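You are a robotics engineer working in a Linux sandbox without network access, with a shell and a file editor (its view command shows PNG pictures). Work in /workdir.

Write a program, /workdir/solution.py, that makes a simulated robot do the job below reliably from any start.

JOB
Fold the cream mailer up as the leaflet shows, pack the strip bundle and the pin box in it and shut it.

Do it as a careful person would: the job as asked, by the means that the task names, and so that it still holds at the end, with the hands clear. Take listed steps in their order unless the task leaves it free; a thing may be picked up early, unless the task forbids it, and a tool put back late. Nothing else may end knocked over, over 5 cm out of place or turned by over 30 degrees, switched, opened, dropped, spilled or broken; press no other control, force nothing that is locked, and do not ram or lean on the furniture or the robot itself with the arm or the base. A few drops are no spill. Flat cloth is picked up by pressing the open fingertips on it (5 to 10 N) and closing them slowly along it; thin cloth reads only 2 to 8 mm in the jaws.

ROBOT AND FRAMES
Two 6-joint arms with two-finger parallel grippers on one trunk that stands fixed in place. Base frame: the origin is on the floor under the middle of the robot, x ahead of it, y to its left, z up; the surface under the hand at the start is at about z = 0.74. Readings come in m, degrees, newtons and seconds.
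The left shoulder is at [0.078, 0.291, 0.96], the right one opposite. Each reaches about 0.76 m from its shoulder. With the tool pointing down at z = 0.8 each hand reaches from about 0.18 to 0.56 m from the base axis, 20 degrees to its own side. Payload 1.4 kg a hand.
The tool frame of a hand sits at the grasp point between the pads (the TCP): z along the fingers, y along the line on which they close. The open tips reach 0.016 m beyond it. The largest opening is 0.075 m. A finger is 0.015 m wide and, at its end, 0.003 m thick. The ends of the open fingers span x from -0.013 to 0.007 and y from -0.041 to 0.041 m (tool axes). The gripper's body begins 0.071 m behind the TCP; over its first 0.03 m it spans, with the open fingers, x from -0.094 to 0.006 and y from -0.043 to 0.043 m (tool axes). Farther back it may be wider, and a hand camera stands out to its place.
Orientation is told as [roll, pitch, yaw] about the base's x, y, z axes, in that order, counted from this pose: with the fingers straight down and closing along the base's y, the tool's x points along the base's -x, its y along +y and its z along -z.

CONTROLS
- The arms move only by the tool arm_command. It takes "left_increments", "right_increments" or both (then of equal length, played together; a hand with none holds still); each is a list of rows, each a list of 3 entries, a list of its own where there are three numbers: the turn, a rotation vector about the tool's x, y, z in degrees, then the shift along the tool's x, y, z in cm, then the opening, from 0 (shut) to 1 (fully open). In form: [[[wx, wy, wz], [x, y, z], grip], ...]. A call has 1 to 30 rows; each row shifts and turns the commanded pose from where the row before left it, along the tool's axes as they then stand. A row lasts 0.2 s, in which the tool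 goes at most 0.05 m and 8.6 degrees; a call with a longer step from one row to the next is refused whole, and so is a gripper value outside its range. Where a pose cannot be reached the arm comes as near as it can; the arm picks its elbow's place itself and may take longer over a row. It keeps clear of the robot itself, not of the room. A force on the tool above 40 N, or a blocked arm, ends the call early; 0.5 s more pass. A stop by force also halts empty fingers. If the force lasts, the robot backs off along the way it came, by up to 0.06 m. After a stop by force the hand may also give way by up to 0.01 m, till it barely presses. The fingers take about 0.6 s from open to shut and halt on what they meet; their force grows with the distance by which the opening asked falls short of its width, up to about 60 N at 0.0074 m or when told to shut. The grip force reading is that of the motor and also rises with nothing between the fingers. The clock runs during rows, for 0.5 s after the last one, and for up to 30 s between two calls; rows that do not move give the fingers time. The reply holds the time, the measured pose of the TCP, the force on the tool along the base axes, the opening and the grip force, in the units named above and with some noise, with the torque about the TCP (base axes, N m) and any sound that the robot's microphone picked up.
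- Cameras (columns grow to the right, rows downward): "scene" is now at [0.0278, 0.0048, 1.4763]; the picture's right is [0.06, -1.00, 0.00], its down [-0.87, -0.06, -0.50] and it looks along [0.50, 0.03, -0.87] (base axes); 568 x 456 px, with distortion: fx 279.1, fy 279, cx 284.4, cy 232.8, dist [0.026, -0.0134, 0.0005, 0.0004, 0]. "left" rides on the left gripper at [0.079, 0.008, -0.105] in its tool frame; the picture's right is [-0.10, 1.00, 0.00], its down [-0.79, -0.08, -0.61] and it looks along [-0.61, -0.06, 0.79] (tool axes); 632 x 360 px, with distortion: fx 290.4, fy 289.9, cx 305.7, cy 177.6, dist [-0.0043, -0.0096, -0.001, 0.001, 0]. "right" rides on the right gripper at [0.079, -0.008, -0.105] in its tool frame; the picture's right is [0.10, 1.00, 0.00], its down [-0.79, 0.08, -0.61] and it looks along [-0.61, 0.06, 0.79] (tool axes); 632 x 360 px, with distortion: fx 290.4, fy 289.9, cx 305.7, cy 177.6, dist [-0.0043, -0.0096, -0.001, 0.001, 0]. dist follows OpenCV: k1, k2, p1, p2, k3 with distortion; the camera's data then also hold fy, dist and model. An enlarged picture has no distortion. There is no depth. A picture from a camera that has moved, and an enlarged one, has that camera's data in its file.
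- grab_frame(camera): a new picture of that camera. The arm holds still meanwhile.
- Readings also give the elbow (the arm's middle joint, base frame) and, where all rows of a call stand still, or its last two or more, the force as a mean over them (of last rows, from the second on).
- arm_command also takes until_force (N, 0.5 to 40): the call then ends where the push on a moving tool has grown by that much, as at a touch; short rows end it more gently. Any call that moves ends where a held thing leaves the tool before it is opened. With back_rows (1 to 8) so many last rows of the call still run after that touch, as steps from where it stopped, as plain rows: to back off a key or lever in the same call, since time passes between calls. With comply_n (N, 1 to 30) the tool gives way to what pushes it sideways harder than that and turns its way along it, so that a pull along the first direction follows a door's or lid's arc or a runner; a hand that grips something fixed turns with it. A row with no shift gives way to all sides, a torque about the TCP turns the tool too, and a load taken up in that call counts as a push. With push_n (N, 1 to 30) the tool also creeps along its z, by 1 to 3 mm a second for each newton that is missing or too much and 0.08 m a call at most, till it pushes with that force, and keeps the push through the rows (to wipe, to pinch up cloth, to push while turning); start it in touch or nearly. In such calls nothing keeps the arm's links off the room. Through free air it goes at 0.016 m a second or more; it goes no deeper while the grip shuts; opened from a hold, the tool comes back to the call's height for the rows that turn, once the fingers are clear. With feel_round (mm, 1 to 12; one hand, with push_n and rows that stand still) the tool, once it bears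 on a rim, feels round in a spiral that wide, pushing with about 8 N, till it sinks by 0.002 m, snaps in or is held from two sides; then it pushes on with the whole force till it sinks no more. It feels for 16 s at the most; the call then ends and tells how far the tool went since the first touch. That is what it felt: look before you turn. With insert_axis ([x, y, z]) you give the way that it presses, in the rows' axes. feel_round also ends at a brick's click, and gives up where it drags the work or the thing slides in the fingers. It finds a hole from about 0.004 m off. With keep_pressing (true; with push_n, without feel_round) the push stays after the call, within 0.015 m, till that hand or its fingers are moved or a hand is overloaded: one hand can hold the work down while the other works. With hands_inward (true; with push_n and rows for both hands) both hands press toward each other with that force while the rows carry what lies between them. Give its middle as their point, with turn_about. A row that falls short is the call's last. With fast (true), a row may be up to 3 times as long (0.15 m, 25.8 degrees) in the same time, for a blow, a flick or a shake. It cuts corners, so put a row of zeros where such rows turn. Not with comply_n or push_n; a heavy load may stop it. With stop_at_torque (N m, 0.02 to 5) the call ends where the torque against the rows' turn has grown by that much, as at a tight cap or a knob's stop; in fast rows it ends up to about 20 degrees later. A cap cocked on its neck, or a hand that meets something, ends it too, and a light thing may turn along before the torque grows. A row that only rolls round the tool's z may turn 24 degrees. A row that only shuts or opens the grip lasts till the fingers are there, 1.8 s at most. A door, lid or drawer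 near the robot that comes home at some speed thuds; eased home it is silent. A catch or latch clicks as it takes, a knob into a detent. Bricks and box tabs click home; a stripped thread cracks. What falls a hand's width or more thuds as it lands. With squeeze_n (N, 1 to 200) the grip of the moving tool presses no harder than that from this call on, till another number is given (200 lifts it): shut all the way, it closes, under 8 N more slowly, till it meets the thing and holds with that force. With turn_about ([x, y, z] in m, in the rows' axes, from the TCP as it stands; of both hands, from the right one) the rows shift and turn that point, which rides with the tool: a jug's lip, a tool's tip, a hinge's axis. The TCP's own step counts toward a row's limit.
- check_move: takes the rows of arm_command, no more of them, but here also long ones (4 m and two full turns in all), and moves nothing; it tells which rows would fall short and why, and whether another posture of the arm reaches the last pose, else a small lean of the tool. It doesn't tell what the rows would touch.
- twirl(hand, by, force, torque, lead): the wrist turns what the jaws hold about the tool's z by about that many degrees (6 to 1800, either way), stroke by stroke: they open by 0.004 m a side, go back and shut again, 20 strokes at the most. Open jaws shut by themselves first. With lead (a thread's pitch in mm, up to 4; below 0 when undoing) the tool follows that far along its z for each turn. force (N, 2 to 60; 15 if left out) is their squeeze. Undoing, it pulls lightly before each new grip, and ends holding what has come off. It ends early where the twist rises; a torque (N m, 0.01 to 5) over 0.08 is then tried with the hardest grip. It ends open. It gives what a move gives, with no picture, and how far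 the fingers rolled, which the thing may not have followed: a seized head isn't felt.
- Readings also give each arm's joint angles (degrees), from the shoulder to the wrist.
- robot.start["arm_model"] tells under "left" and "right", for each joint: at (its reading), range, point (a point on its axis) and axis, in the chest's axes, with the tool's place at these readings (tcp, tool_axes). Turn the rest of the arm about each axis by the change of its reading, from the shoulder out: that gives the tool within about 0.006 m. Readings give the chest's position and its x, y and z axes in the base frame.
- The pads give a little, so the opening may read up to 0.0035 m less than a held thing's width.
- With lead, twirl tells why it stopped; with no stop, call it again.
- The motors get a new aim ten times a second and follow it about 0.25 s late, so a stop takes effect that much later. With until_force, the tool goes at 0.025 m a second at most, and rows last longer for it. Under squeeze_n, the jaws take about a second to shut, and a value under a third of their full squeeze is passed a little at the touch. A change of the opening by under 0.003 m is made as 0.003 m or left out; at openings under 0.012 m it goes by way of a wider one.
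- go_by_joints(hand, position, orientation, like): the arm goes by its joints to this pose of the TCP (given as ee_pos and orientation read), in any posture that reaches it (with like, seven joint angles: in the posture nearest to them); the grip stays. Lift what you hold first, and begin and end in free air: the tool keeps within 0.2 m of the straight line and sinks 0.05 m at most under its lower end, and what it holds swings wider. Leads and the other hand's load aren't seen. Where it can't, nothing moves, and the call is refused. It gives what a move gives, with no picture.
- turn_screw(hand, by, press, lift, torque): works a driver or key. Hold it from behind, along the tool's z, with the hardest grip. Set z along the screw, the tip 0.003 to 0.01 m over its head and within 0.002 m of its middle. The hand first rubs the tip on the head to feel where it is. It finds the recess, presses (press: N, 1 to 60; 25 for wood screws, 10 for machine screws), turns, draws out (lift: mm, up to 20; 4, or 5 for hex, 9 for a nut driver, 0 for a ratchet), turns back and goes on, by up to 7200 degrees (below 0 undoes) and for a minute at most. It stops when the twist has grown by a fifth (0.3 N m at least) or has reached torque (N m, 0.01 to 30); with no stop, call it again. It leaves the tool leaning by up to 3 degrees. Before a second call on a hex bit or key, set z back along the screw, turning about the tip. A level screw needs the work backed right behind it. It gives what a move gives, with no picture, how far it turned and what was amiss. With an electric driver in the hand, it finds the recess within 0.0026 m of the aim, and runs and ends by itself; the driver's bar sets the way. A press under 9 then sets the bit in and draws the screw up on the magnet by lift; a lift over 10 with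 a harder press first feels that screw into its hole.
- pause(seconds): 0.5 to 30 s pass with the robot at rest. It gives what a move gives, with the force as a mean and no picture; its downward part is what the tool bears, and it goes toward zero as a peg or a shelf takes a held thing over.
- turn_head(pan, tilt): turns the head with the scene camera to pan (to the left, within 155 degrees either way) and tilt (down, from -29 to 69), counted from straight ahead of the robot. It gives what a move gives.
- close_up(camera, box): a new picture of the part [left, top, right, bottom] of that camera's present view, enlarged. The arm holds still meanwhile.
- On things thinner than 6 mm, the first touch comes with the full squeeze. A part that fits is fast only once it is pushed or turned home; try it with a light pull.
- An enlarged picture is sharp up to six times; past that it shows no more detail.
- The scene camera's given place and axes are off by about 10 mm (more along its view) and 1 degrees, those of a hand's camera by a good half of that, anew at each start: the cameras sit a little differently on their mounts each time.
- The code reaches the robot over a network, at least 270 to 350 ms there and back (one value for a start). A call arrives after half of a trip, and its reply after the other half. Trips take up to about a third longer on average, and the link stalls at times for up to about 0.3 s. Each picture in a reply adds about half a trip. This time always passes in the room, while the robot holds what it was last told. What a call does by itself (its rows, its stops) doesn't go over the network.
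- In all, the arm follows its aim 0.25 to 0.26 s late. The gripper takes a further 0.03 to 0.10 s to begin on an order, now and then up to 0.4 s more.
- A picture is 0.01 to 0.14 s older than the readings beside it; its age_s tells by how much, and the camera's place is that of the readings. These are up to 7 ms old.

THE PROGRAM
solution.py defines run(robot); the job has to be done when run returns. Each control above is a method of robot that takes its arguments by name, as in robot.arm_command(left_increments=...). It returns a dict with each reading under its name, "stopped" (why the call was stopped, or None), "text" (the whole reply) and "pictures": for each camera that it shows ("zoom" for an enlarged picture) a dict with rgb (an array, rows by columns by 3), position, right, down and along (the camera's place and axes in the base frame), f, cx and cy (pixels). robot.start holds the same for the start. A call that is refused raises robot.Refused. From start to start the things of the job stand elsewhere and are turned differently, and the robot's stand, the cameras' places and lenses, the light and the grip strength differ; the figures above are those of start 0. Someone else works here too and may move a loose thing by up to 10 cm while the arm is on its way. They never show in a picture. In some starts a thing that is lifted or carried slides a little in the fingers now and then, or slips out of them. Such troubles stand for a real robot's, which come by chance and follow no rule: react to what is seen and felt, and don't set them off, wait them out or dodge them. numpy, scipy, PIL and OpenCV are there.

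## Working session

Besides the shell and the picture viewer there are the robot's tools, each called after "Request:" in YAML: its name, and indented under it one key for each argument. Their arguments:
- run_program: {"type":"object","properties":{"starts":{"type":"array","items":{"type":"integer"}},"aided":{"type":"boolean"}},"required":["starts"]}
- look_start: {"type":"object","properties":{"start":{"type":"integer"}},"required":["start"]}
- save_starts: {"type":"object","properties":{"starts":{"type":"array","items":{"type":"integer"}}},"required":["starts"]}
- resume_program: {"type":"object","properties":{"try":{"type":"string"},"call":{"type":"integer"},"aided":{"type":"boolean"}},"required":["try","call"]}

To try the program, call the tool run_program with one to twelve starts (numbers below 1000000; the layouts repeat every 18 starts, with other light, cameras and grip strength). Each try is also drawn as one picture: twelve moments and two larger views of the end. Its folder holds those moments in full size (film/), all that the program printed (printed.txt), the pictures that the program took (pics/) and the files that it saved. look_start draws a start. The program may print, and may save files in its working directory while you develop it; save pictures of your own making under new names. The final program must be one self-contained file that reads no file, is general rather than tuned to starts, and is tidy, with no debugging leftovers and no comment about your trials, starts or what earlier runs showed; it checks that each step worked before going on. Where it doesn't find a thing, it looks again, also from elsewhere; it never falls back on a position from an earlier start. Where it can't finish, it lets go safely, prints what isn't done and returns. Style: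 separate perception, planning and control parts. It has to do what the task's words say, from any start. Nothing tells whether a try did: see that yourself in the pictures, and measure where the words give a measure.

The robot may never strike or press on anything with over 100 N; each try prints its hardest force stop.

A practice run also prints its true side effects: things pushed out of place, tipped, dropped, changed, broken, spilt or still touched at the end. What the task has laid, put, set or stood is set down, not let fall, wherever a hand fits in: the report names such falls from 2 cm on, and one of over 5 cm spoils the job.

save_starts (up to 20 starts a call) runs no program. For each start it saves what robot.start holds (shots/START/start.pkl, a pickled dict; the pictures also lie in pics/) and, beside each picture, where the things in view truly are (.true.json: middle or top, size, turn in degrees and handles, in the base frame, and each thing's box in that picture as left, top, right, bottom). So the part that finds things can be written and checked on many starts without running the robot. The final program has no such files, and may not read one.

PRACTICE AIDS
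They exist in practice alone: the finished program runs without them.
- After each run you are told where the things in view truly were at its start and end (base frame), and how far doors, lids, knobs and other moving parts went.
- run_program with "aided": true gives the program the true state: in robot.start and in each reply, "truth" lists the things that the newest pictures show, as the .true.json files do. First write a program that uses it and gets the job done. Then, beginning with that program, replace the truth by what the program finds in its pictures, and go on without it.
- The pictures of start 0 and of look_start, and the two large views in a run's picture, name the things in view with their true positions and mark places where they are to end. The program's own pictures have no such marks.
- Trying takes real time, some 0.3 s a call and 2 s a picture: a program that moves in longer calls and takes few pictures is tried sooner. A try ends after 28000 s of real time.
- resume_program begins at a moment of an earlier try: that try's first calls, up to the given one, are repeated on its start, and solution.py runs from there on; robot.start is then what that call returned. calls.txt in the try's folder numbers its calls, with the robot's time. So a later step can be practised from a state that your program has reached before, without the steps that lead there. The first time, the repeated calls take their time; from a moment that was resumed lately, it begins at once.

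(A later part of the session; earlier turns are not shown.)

```bash
cd /workdir; cat src/d_steps.py src/d_where.py
```

```text
# ================================================================ planning: the folds, in the mailer's frame
FRONT_CREASE, BACK_CREASE = mm(0, -56.5), mm(0, 56.5)


def fingertip(side, width):
    """The tip of one finger (side: +1 or -1 along the tool's y)."""
    return TIP + Y * side * (width / 2 + 0.001)


# Where a flat wall is pinched: the side of the floor it is on, x along its crease (mm), and how far its edge lies from the crease.
WALL_PINCHES = {'front': (-1, -35, 0.0585), 'back': (1, -109, 0.056)}


def wall_pinch(wall, tilt, width, force, asked):
    """One fingertip bears on the board just inside a wall's crease; the other stands beyond the wall's edge."""
    side, x, _ = WALL_PINCHES[wall]
    at = fingertip(-side, width)
    T = tool_at(turn(side * X, tilt) @ tool_axes(-Z, -X), mm(x, side * 50.5, 1.5), at)
    return Stop(T, asked, -(0.2 * side * Y + Z) * force, at)


def front_fork(front, width=0.0, push=np.zeros(3)):
    """The jaws astride the front wall, which stands at an angle."""
    grip = tool_at(turn(Z, -24) @ tool_axes(Y, -X), mm(-50, -80))
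    return Stop(swung(-X, front, FRONT_CREASE) @ grip, width, push)


def lid_fork(back, width=0.0, push=np.zeros(3), steeper=0.0, out=0.0):
    """The jaws astride the lid's left corner, with lid and back wall in line; or drawn out past its edge by some way."""
    R = turn(Z, 22) @ tool_axes(-Y, -X)
    grip = tool_at(turn(X, steeper) @ R, mm(-68, 205) + level(145) * out)
    return Stop(swung(X, back, BACK_CREASE) @ grip, width, push)


def lid_reach(rest, out):
    """The open jaws on their way to a lid that rests low; the tool stays steeper than the lid to clear the table."""
    steeper = max(0, 48 - rest)
    return moved(lid_fork(rest, 0.055, steeper=steeper, out=out), -Z * 0.0004 * steeper)


def lid_bend(back):
    """The grip on the lid while it folds the back wall; far over, it pushes near the crease so as not to bend the lid."""
    stop = lid_fork(back, push=-Z * np.interp(back, (80, 120, 135, 155), (2.5, 4, 4.5, 7)))
    near_crease = Mailer(np.eye(4), {'back': back}).at(-68, np.interp(back, (125, 150), (205, 140)), 0, 'back')
    return stop._replace(at=carried(inverse(stop.T), near_crease))


def mirrored(stops, side):
    """Stops laid out for the mailer's right side (+1), for either side."""
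    flip, swap = np.diag([side, 1, 1, 1.0]), np.diag([1, side, 1, 1.0])
    return [Stop(flip @ stop.T @ swap, stop.width, stop.push * [side, 1, 1], stop.at * [1, side, 1]) for stop in stops]


def from_side(tilt, lean, spin=0):
    """The tool's turn when it comes from the right (tilt) and from the front (lean); spin takes its camera from the front to the right."""
    return turn(Y, tilt) @ turn(X, lean) @ turn(Z, spin) @ tool_axes(-Z, -Y)


def surface(parts, step=0.002):
    """Points along all lines between the corners of convex parts."""
    return np.vstack([np.linspace(a, b, 2 + int(np.linalg.norm(b - a) / step)) for part in parts
                      for i, a in enumerate(part) for b in part[:i]])


FINGERS = surface([hand_parts(0.0)[k] for k in (0, 1, 4, 5)])


def bearing_on(box, panel, R, x, y, gap=0.0):
    """The shut hand, turned so, with its tip behind a point (mm) of a panel and just touching the panel's outer face."""
    F = box.frames()[panel]
    T = tool_at(R, carried(F, mm(x, y)))
    points = carried(inverse(F) @ T, FINGERS)
    depth = points[in_polygon(points[:, :2], SHAPE.outline[panel]), 2].max()
    return Stop(shifted(T, -F[:3, 2] * (depth + HALF + gap)), 0.0)


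# For each flap that is swept round: where it is pushed (mm on the blank) and how hard (N), and the tool's
# tilt, lean and spin with the flap at 0, 90 and 156 degrees. The left ones are given as their mirror images.
SWEEPS = {'ear_b': ((128, 73), 1.4, (40, 18, -40), (42, 26, -34), (45, 37, -35)),
          'ear_f': ((128, -80), 1.4, (31, 3, 20), (49, 18, -16), (43, 1, -46)),
          'wing+': ((121, 180), 2.6, (62, -3, 65), (73, 0, 58), (71, 38, 64)),
          'wing-': ((121, 192), 2.6, (21, 16, -90), (36, 18, -88), (58, 15, -107))}


def flap_sweep(angles, flap, side, start, end):
    """An ear or a wing pushed round from one angle to another: the way up to it, and the sweep."""
    point, force, *turns = SWEEPS.get(flap) or SWEEPS[sided(flap, side)]

    def stop(angle, gap=0.0):
        R = from_side(*(np.interp(angle, (0, 90, 156), values) for values in zip(*turns)))
        box = Mailer(np.eye(4), {**angles, flap + '+': angle})
        push = box.frames()[flap + '+'][:3, 2] * force * np.interp(angle - start, (0, 20, 150), (0, 0.7, 1))
        return bearing_on(box, flap + '+', R, *point, gap)._replace(push=push * (end > start))

    way = [backed(stop(start, 0.012), 0.04), stop(start, 0.012)]
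    return mirrored(way, side), mirrored([stop(a) for a in np.linspace(start, end, 2 + int(abs(end - start) / 7))], side)


def wing_push(back, gap=0.0):
    """The shut hand behind the right wing, to push the lid and the back wall upright."""
    return bearing_on(Mailer(np.eye(4), {'back': back}), 'wing+', from_side(85, 12, 25), 110, 160, gap)


# A side wall's way up and over: the leading fingertip's x, y and z (mm), the tool's tilt, the opening (mm), and the push along x and z (N).
SHOVEL = [(258, -62, 63, 45, 4, 0, 0), (205, -28, 10, 45, 4, 0, 0)]
SIDE_UP = [(196, -24, 30, 48, 4, -0.3, 1), (182, -18, 52, 52, 4, -0.7, 1.3), (164, -12, 74, 52, 4, -1, 1.2), (142, -12, 90, 50, 4, -1.3, 0.8),
           (120, -12, 99, 50, 4, -1.5, 0.4), (99, -12, 102, 50, 8, -1.5, 0)]
SIDE_OVER = [(80, -12, 99, 50, 28, -2, -0.5), (66, -12, 91, 48, 48, -2, -1.7), (56, -12, 80, 38, 53, -1.5, -2.7), (51, -12, 66, 26, 52, -0.5, -3.3),
             (50, -12, 52, 18, 50, 0.5, -3.5), (54, -12, 38, 11, 45, 0.5, -3.5), (63, -12, 26, 4, 35, 0, -3), (76, -12, 20, 0, 21, 0, -3)]
# Where a flap that was rolled before has sprung back, the open jaws come astride it and push it upright.
SIDE_AGAIN = [(130, -12, 122, 45, 68, 0, 0), (100, -12, 88, 45, 68, 0, 0), (72, -12, 90, 48, 58, -2, 0)] + SIDE_OVER[2:]


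def side_stop(x, y, z, tilt, opening, push_x, push_z):
    width = opening * MM
    return Stop(tool_at(from_side(tilt, 25), mm(x, y, z), TIP + Y * width / 2), width, np.array([push_x, 0, push_z]))


def side_pinch(width=0.0, push=np.zeros(3), height=20, rock=0.0):
    """The jaws astride the right double wall; rocked inward, they drag its inner half down."""
    return Stop(swung(-Y, rock, mm(90, 0, 40)) @ tool_at(from_side(0, 25), mm(90, -12, height)), width, push)


def standing(lid, tuck):
    """The mailer with its walls up, at the origin."""
    return Mailer(np.eye(4), {**LOCKED, 'lid': lid, 'tuck': tuck})


def tuck_fork(side, lid, tuck, width=0.0, push=np.zeros(3)):
    """The jaws of the right (+1) or the left hand astride the tuck flap."""
    x, slant = (50, -55) if side > 0 else (-45, 20)
    return Stop(standing(lid, tuck).frames()['tuck'] @ tool_at(turn(Z, slant) @ tool_axes(-Y, X), mm(x, 255)), width, push)


def lid_tool(pitch):
    return turn(X, pitch) @ turn(Y, -20) @ tool_axes(-Z, X)


def ridge_pinch(lid, tuck, gap, force):
    """The jaws over the ridge between lid and tuck flap: one fingertip on the flap, the other finger a gap (mm) behind the lid."""
    box, R = standing(lid, tuck), lid_tool(np.interp(lid, (10, 69), (0, 44)))
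    face, on_tuck = box.frames()['lid'], box.at(-15, 258, -1.5, 'tuck')
    width = (carried(inverse(face), on_tuck)[2] + HALF + gap * MM) / abs(R[:, 1] @ face[:3, 2])
    at = TIP + mm(-5, 0) + Y * width / 2
    return Stop(tool_at(R, on_tuck, at), width, -force * Z, at)


def lid_down(lid, tuck):
    """The jaws come down over that ridge, fold the tuck flap far in by closing, and lower the lid with it."""
    first = ridge_pinch(lid, tuck, 16, 0)
    folding = [ridge_pinch(lid + more, max(tuck, fold), gap, force) for more, fold, gap, force in ((2, 70, 12, 2), (5, 90, 6, 4), (8, 108, 0, 5))]
    return [backed(first, 0.025), first] + folding + [ridge_pinch(low, 122, 0, force) for low, force in np.linspace((min(lid + 10, 69), 5), (69, 3), 5)]


# Then the rear fingertip alone presses the lid home: its fold, the tool's pitch, the opening (mm) and the push down (N).
LID_HOME = [(69, 40, 44, 2), (70, 25, 50, 2), (72, 10, 54, 2), (80, 5, 62, 3), (90, 0, 62, 5), (90, 0, 62, 9)]


def lid_press(lid, pitch, opening, force):
    at = fingertip(-1, opening * MM) + mm(-5, 0)
    return Stop(tool_at(lid_tool(pitch), standing(lid, 90).at(-15, 195, -2, 'lid'), at), opening * MM, -force * Z, at)


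# The panels by which the flat blank may be slid: x and y (mm), the camera's side (degrees), and the panel's radius (mm).
SLIDING_PANELS = [(123, 0, 0, 65), (-123, 0, 0, 65), (187, 0, 0, 60), (-187, 0, 0, 60), (0, -84, 90, 95), (0, 86, 90, 95), (0, 251, 90, 80), (0, 0, 0, 110)]


def sliding(x, y, spin):
    """Both open fingertips on the flat blank."""
    return Stop(tool_at(upright(level(spin)), mm(x, y, 1.5)), 0.072)


def slide_stops(way, grip, force):
    """The stops, in the base frame, that press on the blank and slide it along a way; each pushes ahead against the table's friction."""
    poses = way @ grip.T
    ahead = [Stop(T, grip.width, force * (0.35 * unit(step) - Z)) for T, step in zip(poses[1:], np.diff(poses[:, :3, 3], axis=0) + 1e-9)]
    return [Stop(poses[0], grip.width, -share * force * Z) for share in (0.3, 0.6, 1)] + ahead + [Stop(poses[-1], grip.width, -0.4 * force * Z)]


# Where each item goes across the mailer's floor (mm), and how far it is rocked to keep the hand off the walls (degrees).
PACKING = {'strip bundle': (31, 22), 'pin box': (-19, -15)}
OVER_WALL = 0.072


def item_grip(tilt):
    """The tool in the frame of an item that it holds, leaning along it."""
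    return tool_at(turn(Y, tilt) @ upright(X), mm(4, 0, -3), TIP + X * 0.006)


def packed(name, tilt, height=0.0, width=0.0, push=np.zeros(3)):
    """The hand with an item that stands on one long edge in its place, or some way above it."""
    (y, rock), (_, half_width, half_height) = PACKING[name], np.array(ITEMS[name]) / 2
    T = swung(X, rock, mm(0, y - half_width * np.sign(rock), 1.5)) @ pose(np.eye(3), mm(0, y, 1.5 + half_height))
    return Stop(shifted(T @ item_grip(tilt), Z * height), width, push)


# ================================================================ planning: where the mailer is worked on, and its way there
FLOOR = block((-93, 93), (-56, 56), (0,))

# A piece of work: the mailer's best spot (x, y, yaw) and how little that matters, its creases, the points of it
# that have to lie on the table, and the hands' stops ({side: stops}).
Work = namedtuple('Work', 'wish slack angles bearing stops')


def finished(*sides):
    return {**LOCKED, **{sided(name, side): angle for name, angle in ROLLED.items() for side in sides}}


def course(rows, side):
    return mirrored([side_stop(*row) for row in rows], side)


def sweep_stops(flap, side):
    way, stops = flap_sweep(LOCKED, flap, side, 0, 158)
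    return way + stops[::6] + stops[-1:]


def anchor(side):
    """The other hand's grip while a side is worked on."""
    return front_fork(90) if side > 0 else side_pinch()


def wall_work():
    pinches = [wall_pinch(wall, tilt, 0.065, 0, 0.065) for wall in WALL_PINCHES for tilt in (-3, 30, 58)]
    forks = [backed(front_fork(50), 0.07), front_fork(90), lid_reach(25, 0.055), lid_fork(90, out=0.06)] + [lid_fork(a) for a in (48, 90, 135, 156)]
    return Work((0.45, 0.2, -12), (0.04, 0.05, 8), {}, np.r_[FLOOR, [mm(-112, 50)]], {-1: pinches + forks})


def ear_work(side):
    stops = sweep_stops('ear_b', side) + sweep_stops('ear_f', side) + course(SHOVEL + SIDE_UP[:2], side)
    if side > 0:
        return Work((0.385, 0.25, -80), (0.01, 0.015, 2), LOCKED, FLOOR, {1: stops + [wing_push(66, 0.012), wing_push(95)], -1: [anchor(1)]})
    return Work((0.415, 0.2, -95), (0.01, 0.015, 2), finished(1), FLOOR, {-1: stops + course(SIDE_UP + SIDE_OVER, -1), 1: [anchor(-1)]})


def roll_work():
    stops = course(SIDE_UP[2:] + SIDE_OVER, 1) + [side_pinch(), backed(side_pinch(), 0.065), side_pinch(rock=8)]
    return Work((0.385, 0.24, -80), (0.01, 0.015, 2), {**LOCKED, 'outer+': 45}, FLOOR, {1: stops, -1: [anchor(1), backed(anchor(1), 0.06)]})


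def pack_work(tilts):
    stops = [packed(name, tilt, height) for name, tilt in tilts.items() for height in (0, OVER_WALL + 0.02)]
    return Work((0.385, 0.145, -98), (0.02, 0.03, 4), finished(1, -1), FLOOR, {1: stops, -1: mirrored([side_pinch()], -1)})


def lid_work():
    forks = lambda side: [tuck_fork(side, 0, 48), backed(tuck_fork(side, 0, 48), 0.045)]
    right = forks(1) + [tuck_fork(1, 0, 0), backed(tuck_fork(1, 0, 0), 0.045), tuck_fork(1, -13, 105)] + sweep_stops('wing', 1)
    shutting = lid_down(0, 48)[::2] + [lid_press(*row) for row in LID_HOME[::2]]
    left = forks(-1) + sweep_stops('wing', -1) + shutting + mirrored([side_pinch()], -1)
    return Work((0.42, 0.2, -100), (0.01, 0.015, 2), finished(1, -1), FLOOR, {1: right, -1: left})


def resting(spots):
    """The mailer's poses for spots on the table (x, y, yaw)."""
    return standing_at(*np.moveaxis(spots, -1, 0), TABLE + HALF)


def lookouts(arm, mailer, room, count=6):
    """Tool poses, as unlike each other as may be, from which a hand's camera looks at the flat blank."""
    out = unit((mailer.at(0, 0) - arm.base) * [1, 1, 0])
    draws = np.random.default_rng(0).uniform((-40, -20, -85, 0.19, -0.06, -0.03), (40, 45, 85, 0.27, 0.06, 0.12), (800, 6))
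    R = turn(out, draws[:, 0]) @ turn(np.cross(Z, out), -draws[:, 1]) @ turn(Z, draws[:, 2]) @ upright(-out)
    sight = R @ arm.mount[:3, 2]
    T = tool_at(R, carried(mailer.T, draws[:, 4:] @ np.eye(3)[:2]) - sight * draws[:, 3:4], arm.mount[:3, 3])
    q, spare = arm.solve(T)
    good = np.flatnonzero((spare > 8) & (sight[:, 2] < -0.55) & (room.gaps(arm, q, OPEN) > 0.035))
    chosen = list(good[np.argsort(sight[good, 2] - draws[good, 3] + 0.002 * np.abs(draws[good, 2]))[:1]])
    while 0 < len(chosen) < min(count, len(good)):
        chosen.append(good[cdist(q[good] * [1, 1, 1, 1, 1, 0.5], q[chosen] * [1, 1, 1, 1, 1, 0.5]).min(1).argmax()])
    return T[chosen[:1] + sorted(chosen[1:], key=lambda k: q[k, 5])]


class Planner:
    """Finds places for the mailer where the arms reach and nothing is in the way, and ways to slide it there."""

    def __init__(self, arms, around):
        self.arms, self.around = arms, around

    def strain(self, work):
        """A function that tells for an array of spots how far the margins of a work fall short there."""
        points = np.vstack(Mailer(np.eye(4), work.angles).slabs())[::2]

        def at(spots):
            T = resting(spots)
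            cloud = carried(T, points)
            margins = [self.around.clearance(cloud).min(-1) / MM, (cloud[..., 0].min(-1) - 0.13) / MM,
                       (carried(T, work.bearing)[..., 0].min(-1) - self.around.front) / MM + 5]
            for side, stops in work.stops.items():
                margins.append(self.arms[side].leeway(T[..., None, :, :] @ np.array([stop.T for stop in stops]), self.around).min(-1) + 4)
            return np.sum(np.maximum(0, 12 - np.array(margins)) ** 2, 0)
        return at

    def cost(self, work):
        strain = self.strain(work)
        return lambda spots: strain(spots) + np.sum(((spots - work.wish) / work.slack) ** 2, -1)

    def place(self, work):
        """The best pose for a work, and its cost."""
        cost = self.cost(work)
        spot = least(cost, work.wish, np.minimum(np.multiply(work.slack, 4), (0.07, 0.1, 20)))
        return resting(spot), cost(spot)

    def way(self, mailer, goal, stops, step=0.012):
        """Poses that take the mailer from where it is to a goal by the least strained way, with the hands at these stops ({side: stops})."""
        ends = np.array([spot_of(mailer.T), spot_of(goal)])
        ends[1, 2] = ends[0, 2] + wrapped(ends[1, 2] - ends[0, 2])
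        cell, room, metric = np.array((0.012, 0.012, 4)), np.array((0.08, 0.14, 16)), (1, 1, 0.0026)
        grid = lattice(*[np.arange(*limits) for limits in zip(ends.min(0) - room, ends.max(0) + room, cell)])
        strain = self.strain(Work(None, None, mailer.angles, FLOOR[:1] * 0, stops))
        spots, toll = grid.reshape(-1, 3), np.ravel([strain(plane) for plane in grid]) + 40
        tree = cKDTree(spots / cell)
        a, b = tree.query_pairs(1.8, output_type='ndarray').T
        links = csr_matrix(((toll[a] + toll[b]) * np.linalg.norm((spots[a] - spots[b]) * metric, axis=1), (a, b)), (len(spots),) * 2)
        first, last = tree.query(ends / cell)[1]
        onward, way = shortest_path(links, directed=False, indices=last, return_predecessors=True)[1], [first]
        while way[-1] != last:
            way.append(onward[way[-1]])
        way = np.vstack([ends[0], spots[way[1:-1]], ends[1]])
        for _ in range(3):
            way[1:-1] = (way[:-2] + way[1:-1] + way[2:]) / 3
        gone = np.r_[0, np.cumsum(np.linalg.norm(np.diff(way, axis=0) * metric, axis=1))]
        marks = np.linspace(0, gone[-1], 2 + int(gone[-1] / step))
        return resting(np.stack([np.interp(marks, gone, values) for values in way.T], -1))

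    def pick(self, item):
        """The item's pose, seen from the end that the right hand best comes from, and the tool's tilt; the more tilt, the farther it reaches."""
        def merit(choice):
            T = choice[0] @ item_grip(choice[1])
            spare = self.arms[1].leeway(np.array([T, shifted(T, Z * OVER_WALL)]), self.around, low=False).min()
            return 8 * min(spare - 8, 0) + 0.1 * min(spare, 40) + choice[1]
        return max(((item @ pose(turn(Z, end), 0), tilt) for end in (0, 180) for tilt in (34, 26, 18, 10, 0)), key=merit)

    def slide_grip(self, mailer, way):
        """Where the left hand's fingertips best stand to slide the blank along a way: on a flat panel that has to shift more than to turn."""
        cloud, hand = Mailer(np.eye(4), mailer.angles).cloud(), hand_balls(OPEN)
        raised = cKDTree(np.r_[cloud[cloud[:, 2] > 0.012], [Z]])

        def merit(choice):
            grip, radius = choice
            T = way @ grip.T
            over_table = (carried(T, [Y * 0.04, -Y * 0.04])[..., 0].min() - self.around.front) / MM
            spare = min(self.arms[-1].leeway(np.r_[T, [shifted(T[0], 0.04 * Z)]], self.around, width=OPEN).min(), over_table,
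                        (raised.query(carried(grip.T, hand[:, :3]))[0] - hand[:, 3]).min() / MM)
            twisting = radius * MM * math.radians(angle_between(T[0], T[-1])) / (np.linalg.norm(T[0, :3, 3] - T[-1, :3, 3]) + 0.01)
            return min(spare - 6, 0) + 0.01 * min(spare, 30) - 3 * twisting
        return max(((sliding(x, y, spin + end), radius) for x, y, spin, radius in SLIDING_PANELS for end in (0, 180, -30, 30, 150, 210)), key=merit)[0]
```

```bash
cd /workdir; cat src/e_arm.py src/f_eyes.py
```

```text
# ================================================================ control

JOINTS = [0, 1, 3, 4, 5, 6]                                # the readings that belong to real joints
GAIN = np.array([80.0, 80, 80, 10, 10, 10])                # N m per radian of lag
FRICTION = np.array([0.4, 0.85, 0.55, 0.65, 0.55, 0.5])    # degrees by which a joint trails its command
PLATFORM = (0.17, 0.86)                                    # the robot's own platform reaches so far ahead and so high
LEEWAY = 6                                                 # mm or degrees by which a stop may lie out of reach
PLAY = np.array([0.155, 0, 0, 0, 0, 0])                    # degrees by which a link trails its motor


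class Chain:
    """An arm's joints as the robot describes them."""

    def __init__(self, model, chest):
        self.zero = np.array(model['at'])[JOINTS]
        self.limits = np.array(model['range'])[JOINTS]
        self.points = np.array(model['point'])[JOINTS] + chest
        self.axes = np.array([unit(model['axis'][j]) for j in JOINTS])
        U, _, V = np.linalg.svd(np.array(model['tool_axes']).T)
        self.tool = pose(U @ V, np.array(model['tcp']) + chest)
        tool, points, axes = self.place(np.array([0, 0, 90, 90, 90, 0.0]))
        wrist = np.r_[points[5, :2], points[4, 2]]
        forearm = points[3] - points[2]
        self.root = np.r_[points[0, :2], points[1, 2]]
        self.wrist = carried(inverse(tool), wrist)
        self.links = [points[1, 0] - points[0, 0], points[2, 2] - points[1, 2], np.linalg.norm(forearm), points[3, 2] - wrist[2]]
        self.crank = math.atan2(forearm[2], forearm[0])
        self.sense = np.sign([axes[0, 2], 1, 1, 1, axes[4, 0], axes[5, 2]])

    def place(self, q):
        """For one posture or an array of them: the tool pose, a point on each joint's axis, and the axes."""
        T, points, axes = np.broadcast_to(np.eye(4), q.shape[:-1] + (4, 4)), [], []
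        for k, (point, axis) in enumerate(zip(self.points, self.axes)):
            points.append(T[..., :3, :3] @ point + T[..., :3, 3])
            axes.append(T[..., :3, :3] @ axis)
            T = T @ swung(axis, q[..., k] - self.zero[k], point)
        return T @ self.tool, np.stack(points, -2), np.stack(axes, -2)

    def solve(self, T, offset):
        """Readings for tool poses (one or an array), and the degrees to spare: below 0 out of reach."""
        R = T[..., :3, :3]
        wrist = T[..., :3, 3] + R @ self.wrist - self.root
        yaw = np.arctan2(wrist[..., 1], wrist[..., 0])
        out = np.stack([np.cos(yaw), np.sin(yaw), 0 * yaw], -1)
        along, aside = np.sum(R[..., 2] * out, -1), np.sum(R[..., 2] * np.cross(Z, out), -1)
        pitch = np.arctan2(along, -R[..., 2, 2])
        normal = out * np.cos(pitch)[..., None] + Z * np.sin(pitch)[..., None]
        roll = np.arctan2(np.sum(R[..., 1] * normal, -1), -np.sum(R[..., 0] * normal, -1))
        r = np.hypot(wrist[..., 0], wrist[..., 1]) - self.links[0] - self.links[3] * np.sin(pitch)
        h = wrist[..., 2] + self.links[3] * np.cos(pitch)
        upper, fore, d = self.links[1], self.links[2], np.hypot(r, h)
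        cosine = (d * d - upper ** 2 - fore ** 2) / (2 * upper * fore)
        bend = np.arccos(np.clip(cosine, -1, 1))
        shoulder = np.arctan2(r, h) - np.arctan2(fore * np.sin(bend), upper + fore * np.cos(bend))
        elbow = bend + self.crank
        q = np.degrees(np.stack([yaw, shoulder, elbow, -pitch - shoulder - elbow, np.arcsin(np.clip(aside, -1, 1)), -roll], -1))
        q = q * self.sense + [0, 0, 0, 180, 90, 0] - offset
        spare = np.minimum(q - self.limits[:, 0], self.limits[:, 1] - q).min(-1)
        return q, np.minimum(spare, (upper + fore - d) / MM - 4)


class Link:
    """The robot, with its latest readings."""

    def __init__(self, robot):
        self.robot, self.reading, self.arms, self.clicks = robot, robot.start, [], 0

    def call(self, name, **arguments):
        try:
            reply = getattr(self.robot, name)(**arguments)
        except self.robot.Refused as refusal:
            raise Trouble(f'{name} was refused: {refusal}') from refusal
        if 'left_ee_pos' in reply:
            self.reading = reply
        self.clicks += ''.join(re.findall(r'heard:.*', reply['text'])).count('click')
        return reply

    def drive(self, orders, **options):
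        """Plays commanded postures and openings ({arm: (postures, openings)}, of equal length) in as few calls as may be."""
        goals = {arm: arm.chain.place(np.clip(postures, *arm.chain.limits.T))[0] for arm, (postures, _) in orders.items()}
        widths = {arm: openings for arm, (_, openings) in orders.items()}
        done, total = 0, len(next(iter(goals.values())))
        while done < total:
            rows, sources = {arm: [] for arm in goals}, []
            for i in range(done, total):
                count = math.ceil(max(max(1, np.linalg.norm(goal[i, :3, 3] - arm.aim[:3, 3]) / 0.048,
                                          angle_between(arm.aim, goal[i]) / 8.3) for arm, goal in goals.items()))
                if len(sources) + count > 30:
                    break
                sources += [i] * count
                for arm, goal in goals.items():
                    arm.width = float(np.clip(widths[arm][i], 0, OPEN))
                    for T in [between(arm.aim, goal[i], (k + 1) / count) for k in range(count)]:
                        D, arm.aim = inverse(arm.aim) @ T, T
                        rows[arm].append([np.degrees(turn_vector(D[:3, :3])).tolist(), (100 * D[:3, 3]).tolist(), arm.width / OPEN])
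            reply = self.call('arm_command', **{f'{arm.side}_increments': rows[arm] for arm in goals}, **options)
            stopped, done = reply['stopped'] or '', sources[-1] + 1
            shortfalls = re.findall(r'short by ([\d.]+) m and ([\d.]+) degrees', reply['text'])
            if 'left the tool' in stopped:
                # A stop sets what is commanded of both arms to where they are; both take up their orders again.
                row = re.search(r'row (\d+)', stopped)
                done = sources[int(row.group(1)) - 1] if row else done - 1
                for arm in self.arms:
                    goals.setdefault(arm, np.tile(arm.aim, (total, 1, 1)))
                    widths.setdefault(arm, [arm.width] * total)
                    arm.aim, arm.adrift = arm.chain.place(arm.read('joint angles')[JOINTS])[0], True
            elif stopped or any(float(far) > 0.008 or float(turned) > 6 for far, turned in shortfalls):
                for arm in self.arms if stopped else goals:
                    arm.take_up()
                    arm.adrift = True
                raise Trouble(f'the arm was stopped: {stopped or "out of reach"}')
            elif shortfalls:
                for arm in goals:
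                    arm.adrift = True


class Arm:
    """One arm, moved in true coordinates: the errors of its readings, its friction and its give are allowed for."""

    def __init__(self, link, side):
        self.link, self.side = link, side
        link.arms.append(self)
        start = link.reading
        self.chain = Chain(start['arm_model'][side], np.array(start['chest position']))
        self.base = self.chain.points[0] * [1, 1, 0]
        self.offset, self.stand, self.lead = np.zeros(6), np.eye(4), np.zeros(6)
        self.mount = inverse(self.pose()) @ View(start['pictures'][side]).told
        self.width = float(self.read('width'))
        self.adrift, self.load = False, np.zeros((0, 4))
        self.take_up()

    def read(self, name):
        return np.array(self.link.reading[f'{self.side}_{name}'])

    def angles(self):
        return self.read('joint angles')[JOINTS] - PLAY * np.clip(self.lead / FRICTION, -1, 1)

    def pose_at(self, q):
        return self.stand @ self.chain.place(q + self.offset)[0]

    def pose(self):
        return self.pose_at(self.angles())

    def take_up(self):
        """Takes the present posture for what is wanted and commanded."""
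        self.lead = np.zeros(6)
        self.wanted = self.angles()
        self.aim = self.chain.place(self.wanted)[0]
        self.last = Stop(self.pose(), self.width)

    def regain(self):
        """After a stop the commanded pose is known only roughly; in free air it is set outright."""
        roll, pitch, yaw = Rotation.from_matrix(self.aim[:3, :3] * [-1, 1, -1]).as_euler('xyz', degrees=True)
        self.link.call('go_by_joints', hand=self.side, position=self.aim[:3, 3].tolist(), orientation=[roll, pitch, yaw],
                       like=self.read('joint angles').tolist())
        self.adrift = False

    def miss(self):
        """How far the fingertips are from where they are wanted."""
        return np.linalg.norm(carried(self.pose(), TIP) - carried(self.pose_at(self.wanted), TIP))

    def solve(self, T):
        """The readings at which the tool truly has these poses, and the degrees to spare."""
        return self.chain.solve(inverse(self.stand) @ T, self.offset)

    def give(self, q, push, at):
        """How far each joint has to be commanded past its place for the tool to exert a force."""
        T, points, axes = self.chain.place(q + self.offset)
        return np.degrees(np.cross(axes, carried(T, at) - points) @ push / GAIN)

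    def balls(self, postures, width):
        """The hand and the arm in some postures as balls (x, y, z, radius); the hand's come first."""
        T, points, _ = self.chain.place(np.atleast_2d(postures) + self.offset)
        hand = np.r_[hand_balls(width), self.load]
        limbs = [points[:, a] + s * (points[:, b] - points[:, a]) for a, b, count in ((4, 3, 2), (3, 2, 6), (2, 1, 4))
                 for s in np.arange(count) / count]
        centres = np.concatenate([carried(T, hand[:, :3]), np.stack(limbs, 1)], 1)
        radii = np.r_[hand[:, 3], np.full(len(limbs), 0.045)]
        return np.dstack([carried(self.stand, centres), np.tile(radii, (len(T), 1))])

    def off_stand(self, balls):
        """How far sets of balls keep from the robot's platform and from this arm's foot."""
        at = carried(inverse(self.stand), balls[..., :3])
        foot = np.maximum(np.linalg.norm((at - self.base)[..., :2], axis=-1) - 0.075, at[..., 2] - 1.0)
        return (np.minimum(np.maximum(at[..., 0] - PLATFORM[0], at[..., 2] - PLATFORM[1]), foot) - balls[..., 3]).min(-1)

    def leeway(self, T, around, low=True, width=0.03):
        """For an array of tool poses: the least of what the joints have to spare (degrees) and of the hand's clearances (mm)."""
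        hand = hand_balls(width)
        centres = carried(T, hand[:, :3])
        balls = np.concatenate([centres, np.broadcast_to(hand[:, 3:], centres.shape[:-1] + (1,))], -1)
        gap = np.minimum(self.off_stand(balls), (around.clearance(centres, low) - hand[:, 3]).min(-1))
        return np.minimum(self.solve(T)[1], gap / MM)

    def commands(self, postures, extras=0):
        """What to command for a run of postures: each is led by the joints' friction."""
        commands = []
        for q in postures:
            self.lead = np.clip(self.lead + 4 * (q - self.wanted), -FRICTION, FRICTION)
            self.wanted = q
            commands.append(q + self.lead)
        return np.array(commands) + extras

    def orders(self, stops):
        """The commands and openings for some stops."""
        postures, spare = self.solve(np.array([stop.T for stop in stops]))
        if spare.min() < -LEEWAY:
            raise Trouble(f'the {self.side} arm does not reach')
        gives = np.array([self.give(q, stop.push, stop.at) for q, stop in zip(postures, stops)])
        self.last = stops[-1]
        return self.commands(postures, gives), [stop.width for stop in stops]

    def follow(self, stops, **options):
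        """Runs through stops, one to a row."""
        self.link.drive({self: self.orders(stops)}, **options)

    def swing(self, postures, width):
        """Goes through postures by the joints."""
        way = [self.wanted]
        for q in postures:
            a, far = way[-1], np.linalg.norm(self.pose_at(q)[:3, 3] - self.pose_at(way[-1])[:3, 3])
            count = math.ceil(max(1, far / 0.036, np.abs(q - a).max() / 7))
            way += [a + s * (q - a) for s in np.r_[np.arange(1, count), count - 0.3, count] / count]
        self.last = Stop(self.pose_at(way[-1]), width)
        self.link.drive({self: (self.commands(way[1:]), [width] * len(way[1:]))})

    def calibrate(self, sightings):
        """Fits the joints' offsets and the arm's stand to pairs of readings and true camera poses."""
        def apply(x):
            self.offset, self.stand = 3 * x[:6], twist(x[6:] * spread((0.3, 0.3, 1.4), (18, 14, 4)), self.base + Z)

        def misfit(x):
            apply(x)
            misses = [untwist(T, self.pose_at(q) @ self.mount, carried(self.pose_at(q), TIP)) for q, T in sightings]
            return np.r_[(np.array(misses) / spread(0.25, 0.8)).ravel(), x]

        apply(least_squares(misfit, np.zeros(12), loss='soft_l1', f_scale=3).x)


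class Eyes:
    """The cameras, and what they have shown of the mailer, the items and their surroundings."""

    def __init__(self, link):
        self.link, self.tints, self.items = link, {}, {}
        self.head = self.box = self.around = None

    def masked(self, view, camera):
        for arm in self.link.arms:
            if arm.side != camera:
                view.hide_balls(arm.balls(arm.angles(), arm.width)[0])
        if camera not in self.tints:
            self.tints[camera] = view.table_tint(self.box.slabs() if self.box else ())
        return view.weigh(self.tints[camera])

    def from_head(self, about, radius=0.22):
        """An enlarged picture of the space round a point from the head's camera."""
        half = self.head.f[0] * radius / self.head.local(about)[2]
        middle = np.clip(self.head.project(about), half, self.head.size - half)
        view = View(self.link.call('close_up', camera='scene', box=np.r_[middle - half, middle + half].astype(int).tolist())['pictures']['zoom'])
        view.T, view.spread = self.head.T @ inverse(self.head.told) @ view.told, spread(0.1, 2.5)
        return self.masked(view, 'scene')

    def from_hand(self, arm):
        """A picture from a hand's camera, placed by the arm's calibration, with the hand itself masked."""
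        view = View(self.link.call('grab_frame', camera=arm.side)['pictures'][arm.side])
        view.T = arm.pose() @ arm.mount
        view.hide([carried(arm.pose(), part) for part in hand_parts(float(arm.read('width')))[:9]])
        return self.masked(view, arm.side)

    def survey(self, pan):
        """Finds the flat blank, puts the head's camera right by it, and maps what stands round it."""
        self.link.call('turn_head', pan=pan, tilt=60)
        self.head = self.masked(View(self.link.call('grab_frame', camera='scene')['pictures']['scene']), 'scene')
        box = find_mailer(Mailer(resting(np.array([0.42, 0.15, 0]))), self.head, 0.3, 180)
        view = self.from_head(box.at(0, 60), 0.28)
        view.spread = spread(1, 10)
        box = fit_mailer(box, [view], spread((1e-3, 1e-3, 5), (30, 30, 1e-3)), {}, (20, 14, 10, 6, 4, 3, 2, 2))
        matched, sought = box.support[0]
        if matched < max(100, 0.7 * sought):
            raise Trouble('the mailer is not to be seen')
        self.box, self.head.T = box, view.T @ inverse(view.told) @ self.head.told
        self.items = {name: find_item(name, self.head, standing_at(0.4, -0.15, 0, ON_TRAY), 0.3) for name in ITEMS}
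        if any(T is None for T in self.items.values()):
            raise Trouble('a thing to pack is not to be seen')
        self.around = Surroundings(self.head, box, self.items.values())

    def look(self, arm=None, ranges=None):
        """Brings the mailer's place, and the creases with a range of angles given, up to date. Tells how far it had moved."""
        before, ranges = self.box, ranges or {}
        views = [self.from_head(before.at(0, 40, 50))] + ([self.from_hand(arm)] if arm else [])
        self.box = refit(before, views, ranges)
        matched, sought = self.box.support[0]
        if matched < 0.6 * sought:
            self.box = max(self.box, refit(find_mailer(before, views[0], 0.13, 60), views, ranges), key=lambda box: box.support[0][0] - 0.4 * box.support[0][1])
        if self.box.support[0][0] < 0.35 * self.box.support[0][1]:
            self.box = before
            raise Trouble('the mailer is not to be made out')
        return apart(before.T, self.box.T)

    def find(self, name, arm=None):
        """Where an item lies: by a hand's camera if one is given and shows it, else by the head's, near its last place or anywhere."""
        last = self.items[name]
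        pictures = [lambda: self.from_head(last[:3, 3]), lambda: self.from_head(np.array([0.4, 0, TABLE]), 0.5)]
        for take, reach in zip(([lambda: self.from_hand(arm)] + pictures)[arm is None:], (0.06, 0.15, 0.5)[arm is None:]):
            view = take()
            view.hide([slab for panel, slab in zip(NAMES, self.box.slabs()) if panel in ('front', 'outer+', 'outer-')])
            T = find_item(name, view, last, reach)
            if T is not None:
                T[2, 3] = ON_TRAY if self.around.to_low[self.around.cells(T[:3, 3])] < 0 else ON_TABLE
                T[:3, 3] = view.on_plane(view.project(T[:3, 3] * [1, 1, 0] + Z * last[2, 3]), T[2, 3])
                self.items[name] = T if T[:3, 0] @ last[:3, 0] > 0 else T @ pose(turn(Z, 180), 0)
                return self.items[name]
        raise Trouble(f'the {name} is not to be seen')

    def measure_mount(self, arm):
        """Puts a hand's camera right by where its open fingers show."""
        mount = fit_mount(View(self.link.call('grab_frame', camera=arm.side)['pictures'][arm.side]), arm.mount, float(arm.read('width')))
        arm.mount = arm.mount if mount is None else mount

    def sight(self, arm, rough):
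        """Where a hand's camera truly is, told from its picture of the flat blank. None if that does not show well."""
        view, rng = self.from_hand(arm), np.random.default_rng(1)
        told = view.T.copy()
        view.spread = spread(4, 20) if rough else spread(1.5, 6)
        starts = [twist(rng.normal(size=6) * spread(2.5, 4), told[:3, 3]) @ told for _ in range(6)]
        for view.T in [told, self.box.T @ inverse(find_mailer(self.box, view, 0.05, 9).T) @ told] + starts:
            matched, sought = fit_mailer(self.box, [view], np.full(6, 1e-6), {}, (40, 30, 20, 14, 10, 6, 4, 3, 2, 2)[0 if rough else 2:]).support[0]
            if matched > max(30, 0.7 * sought):
                return view.T
```

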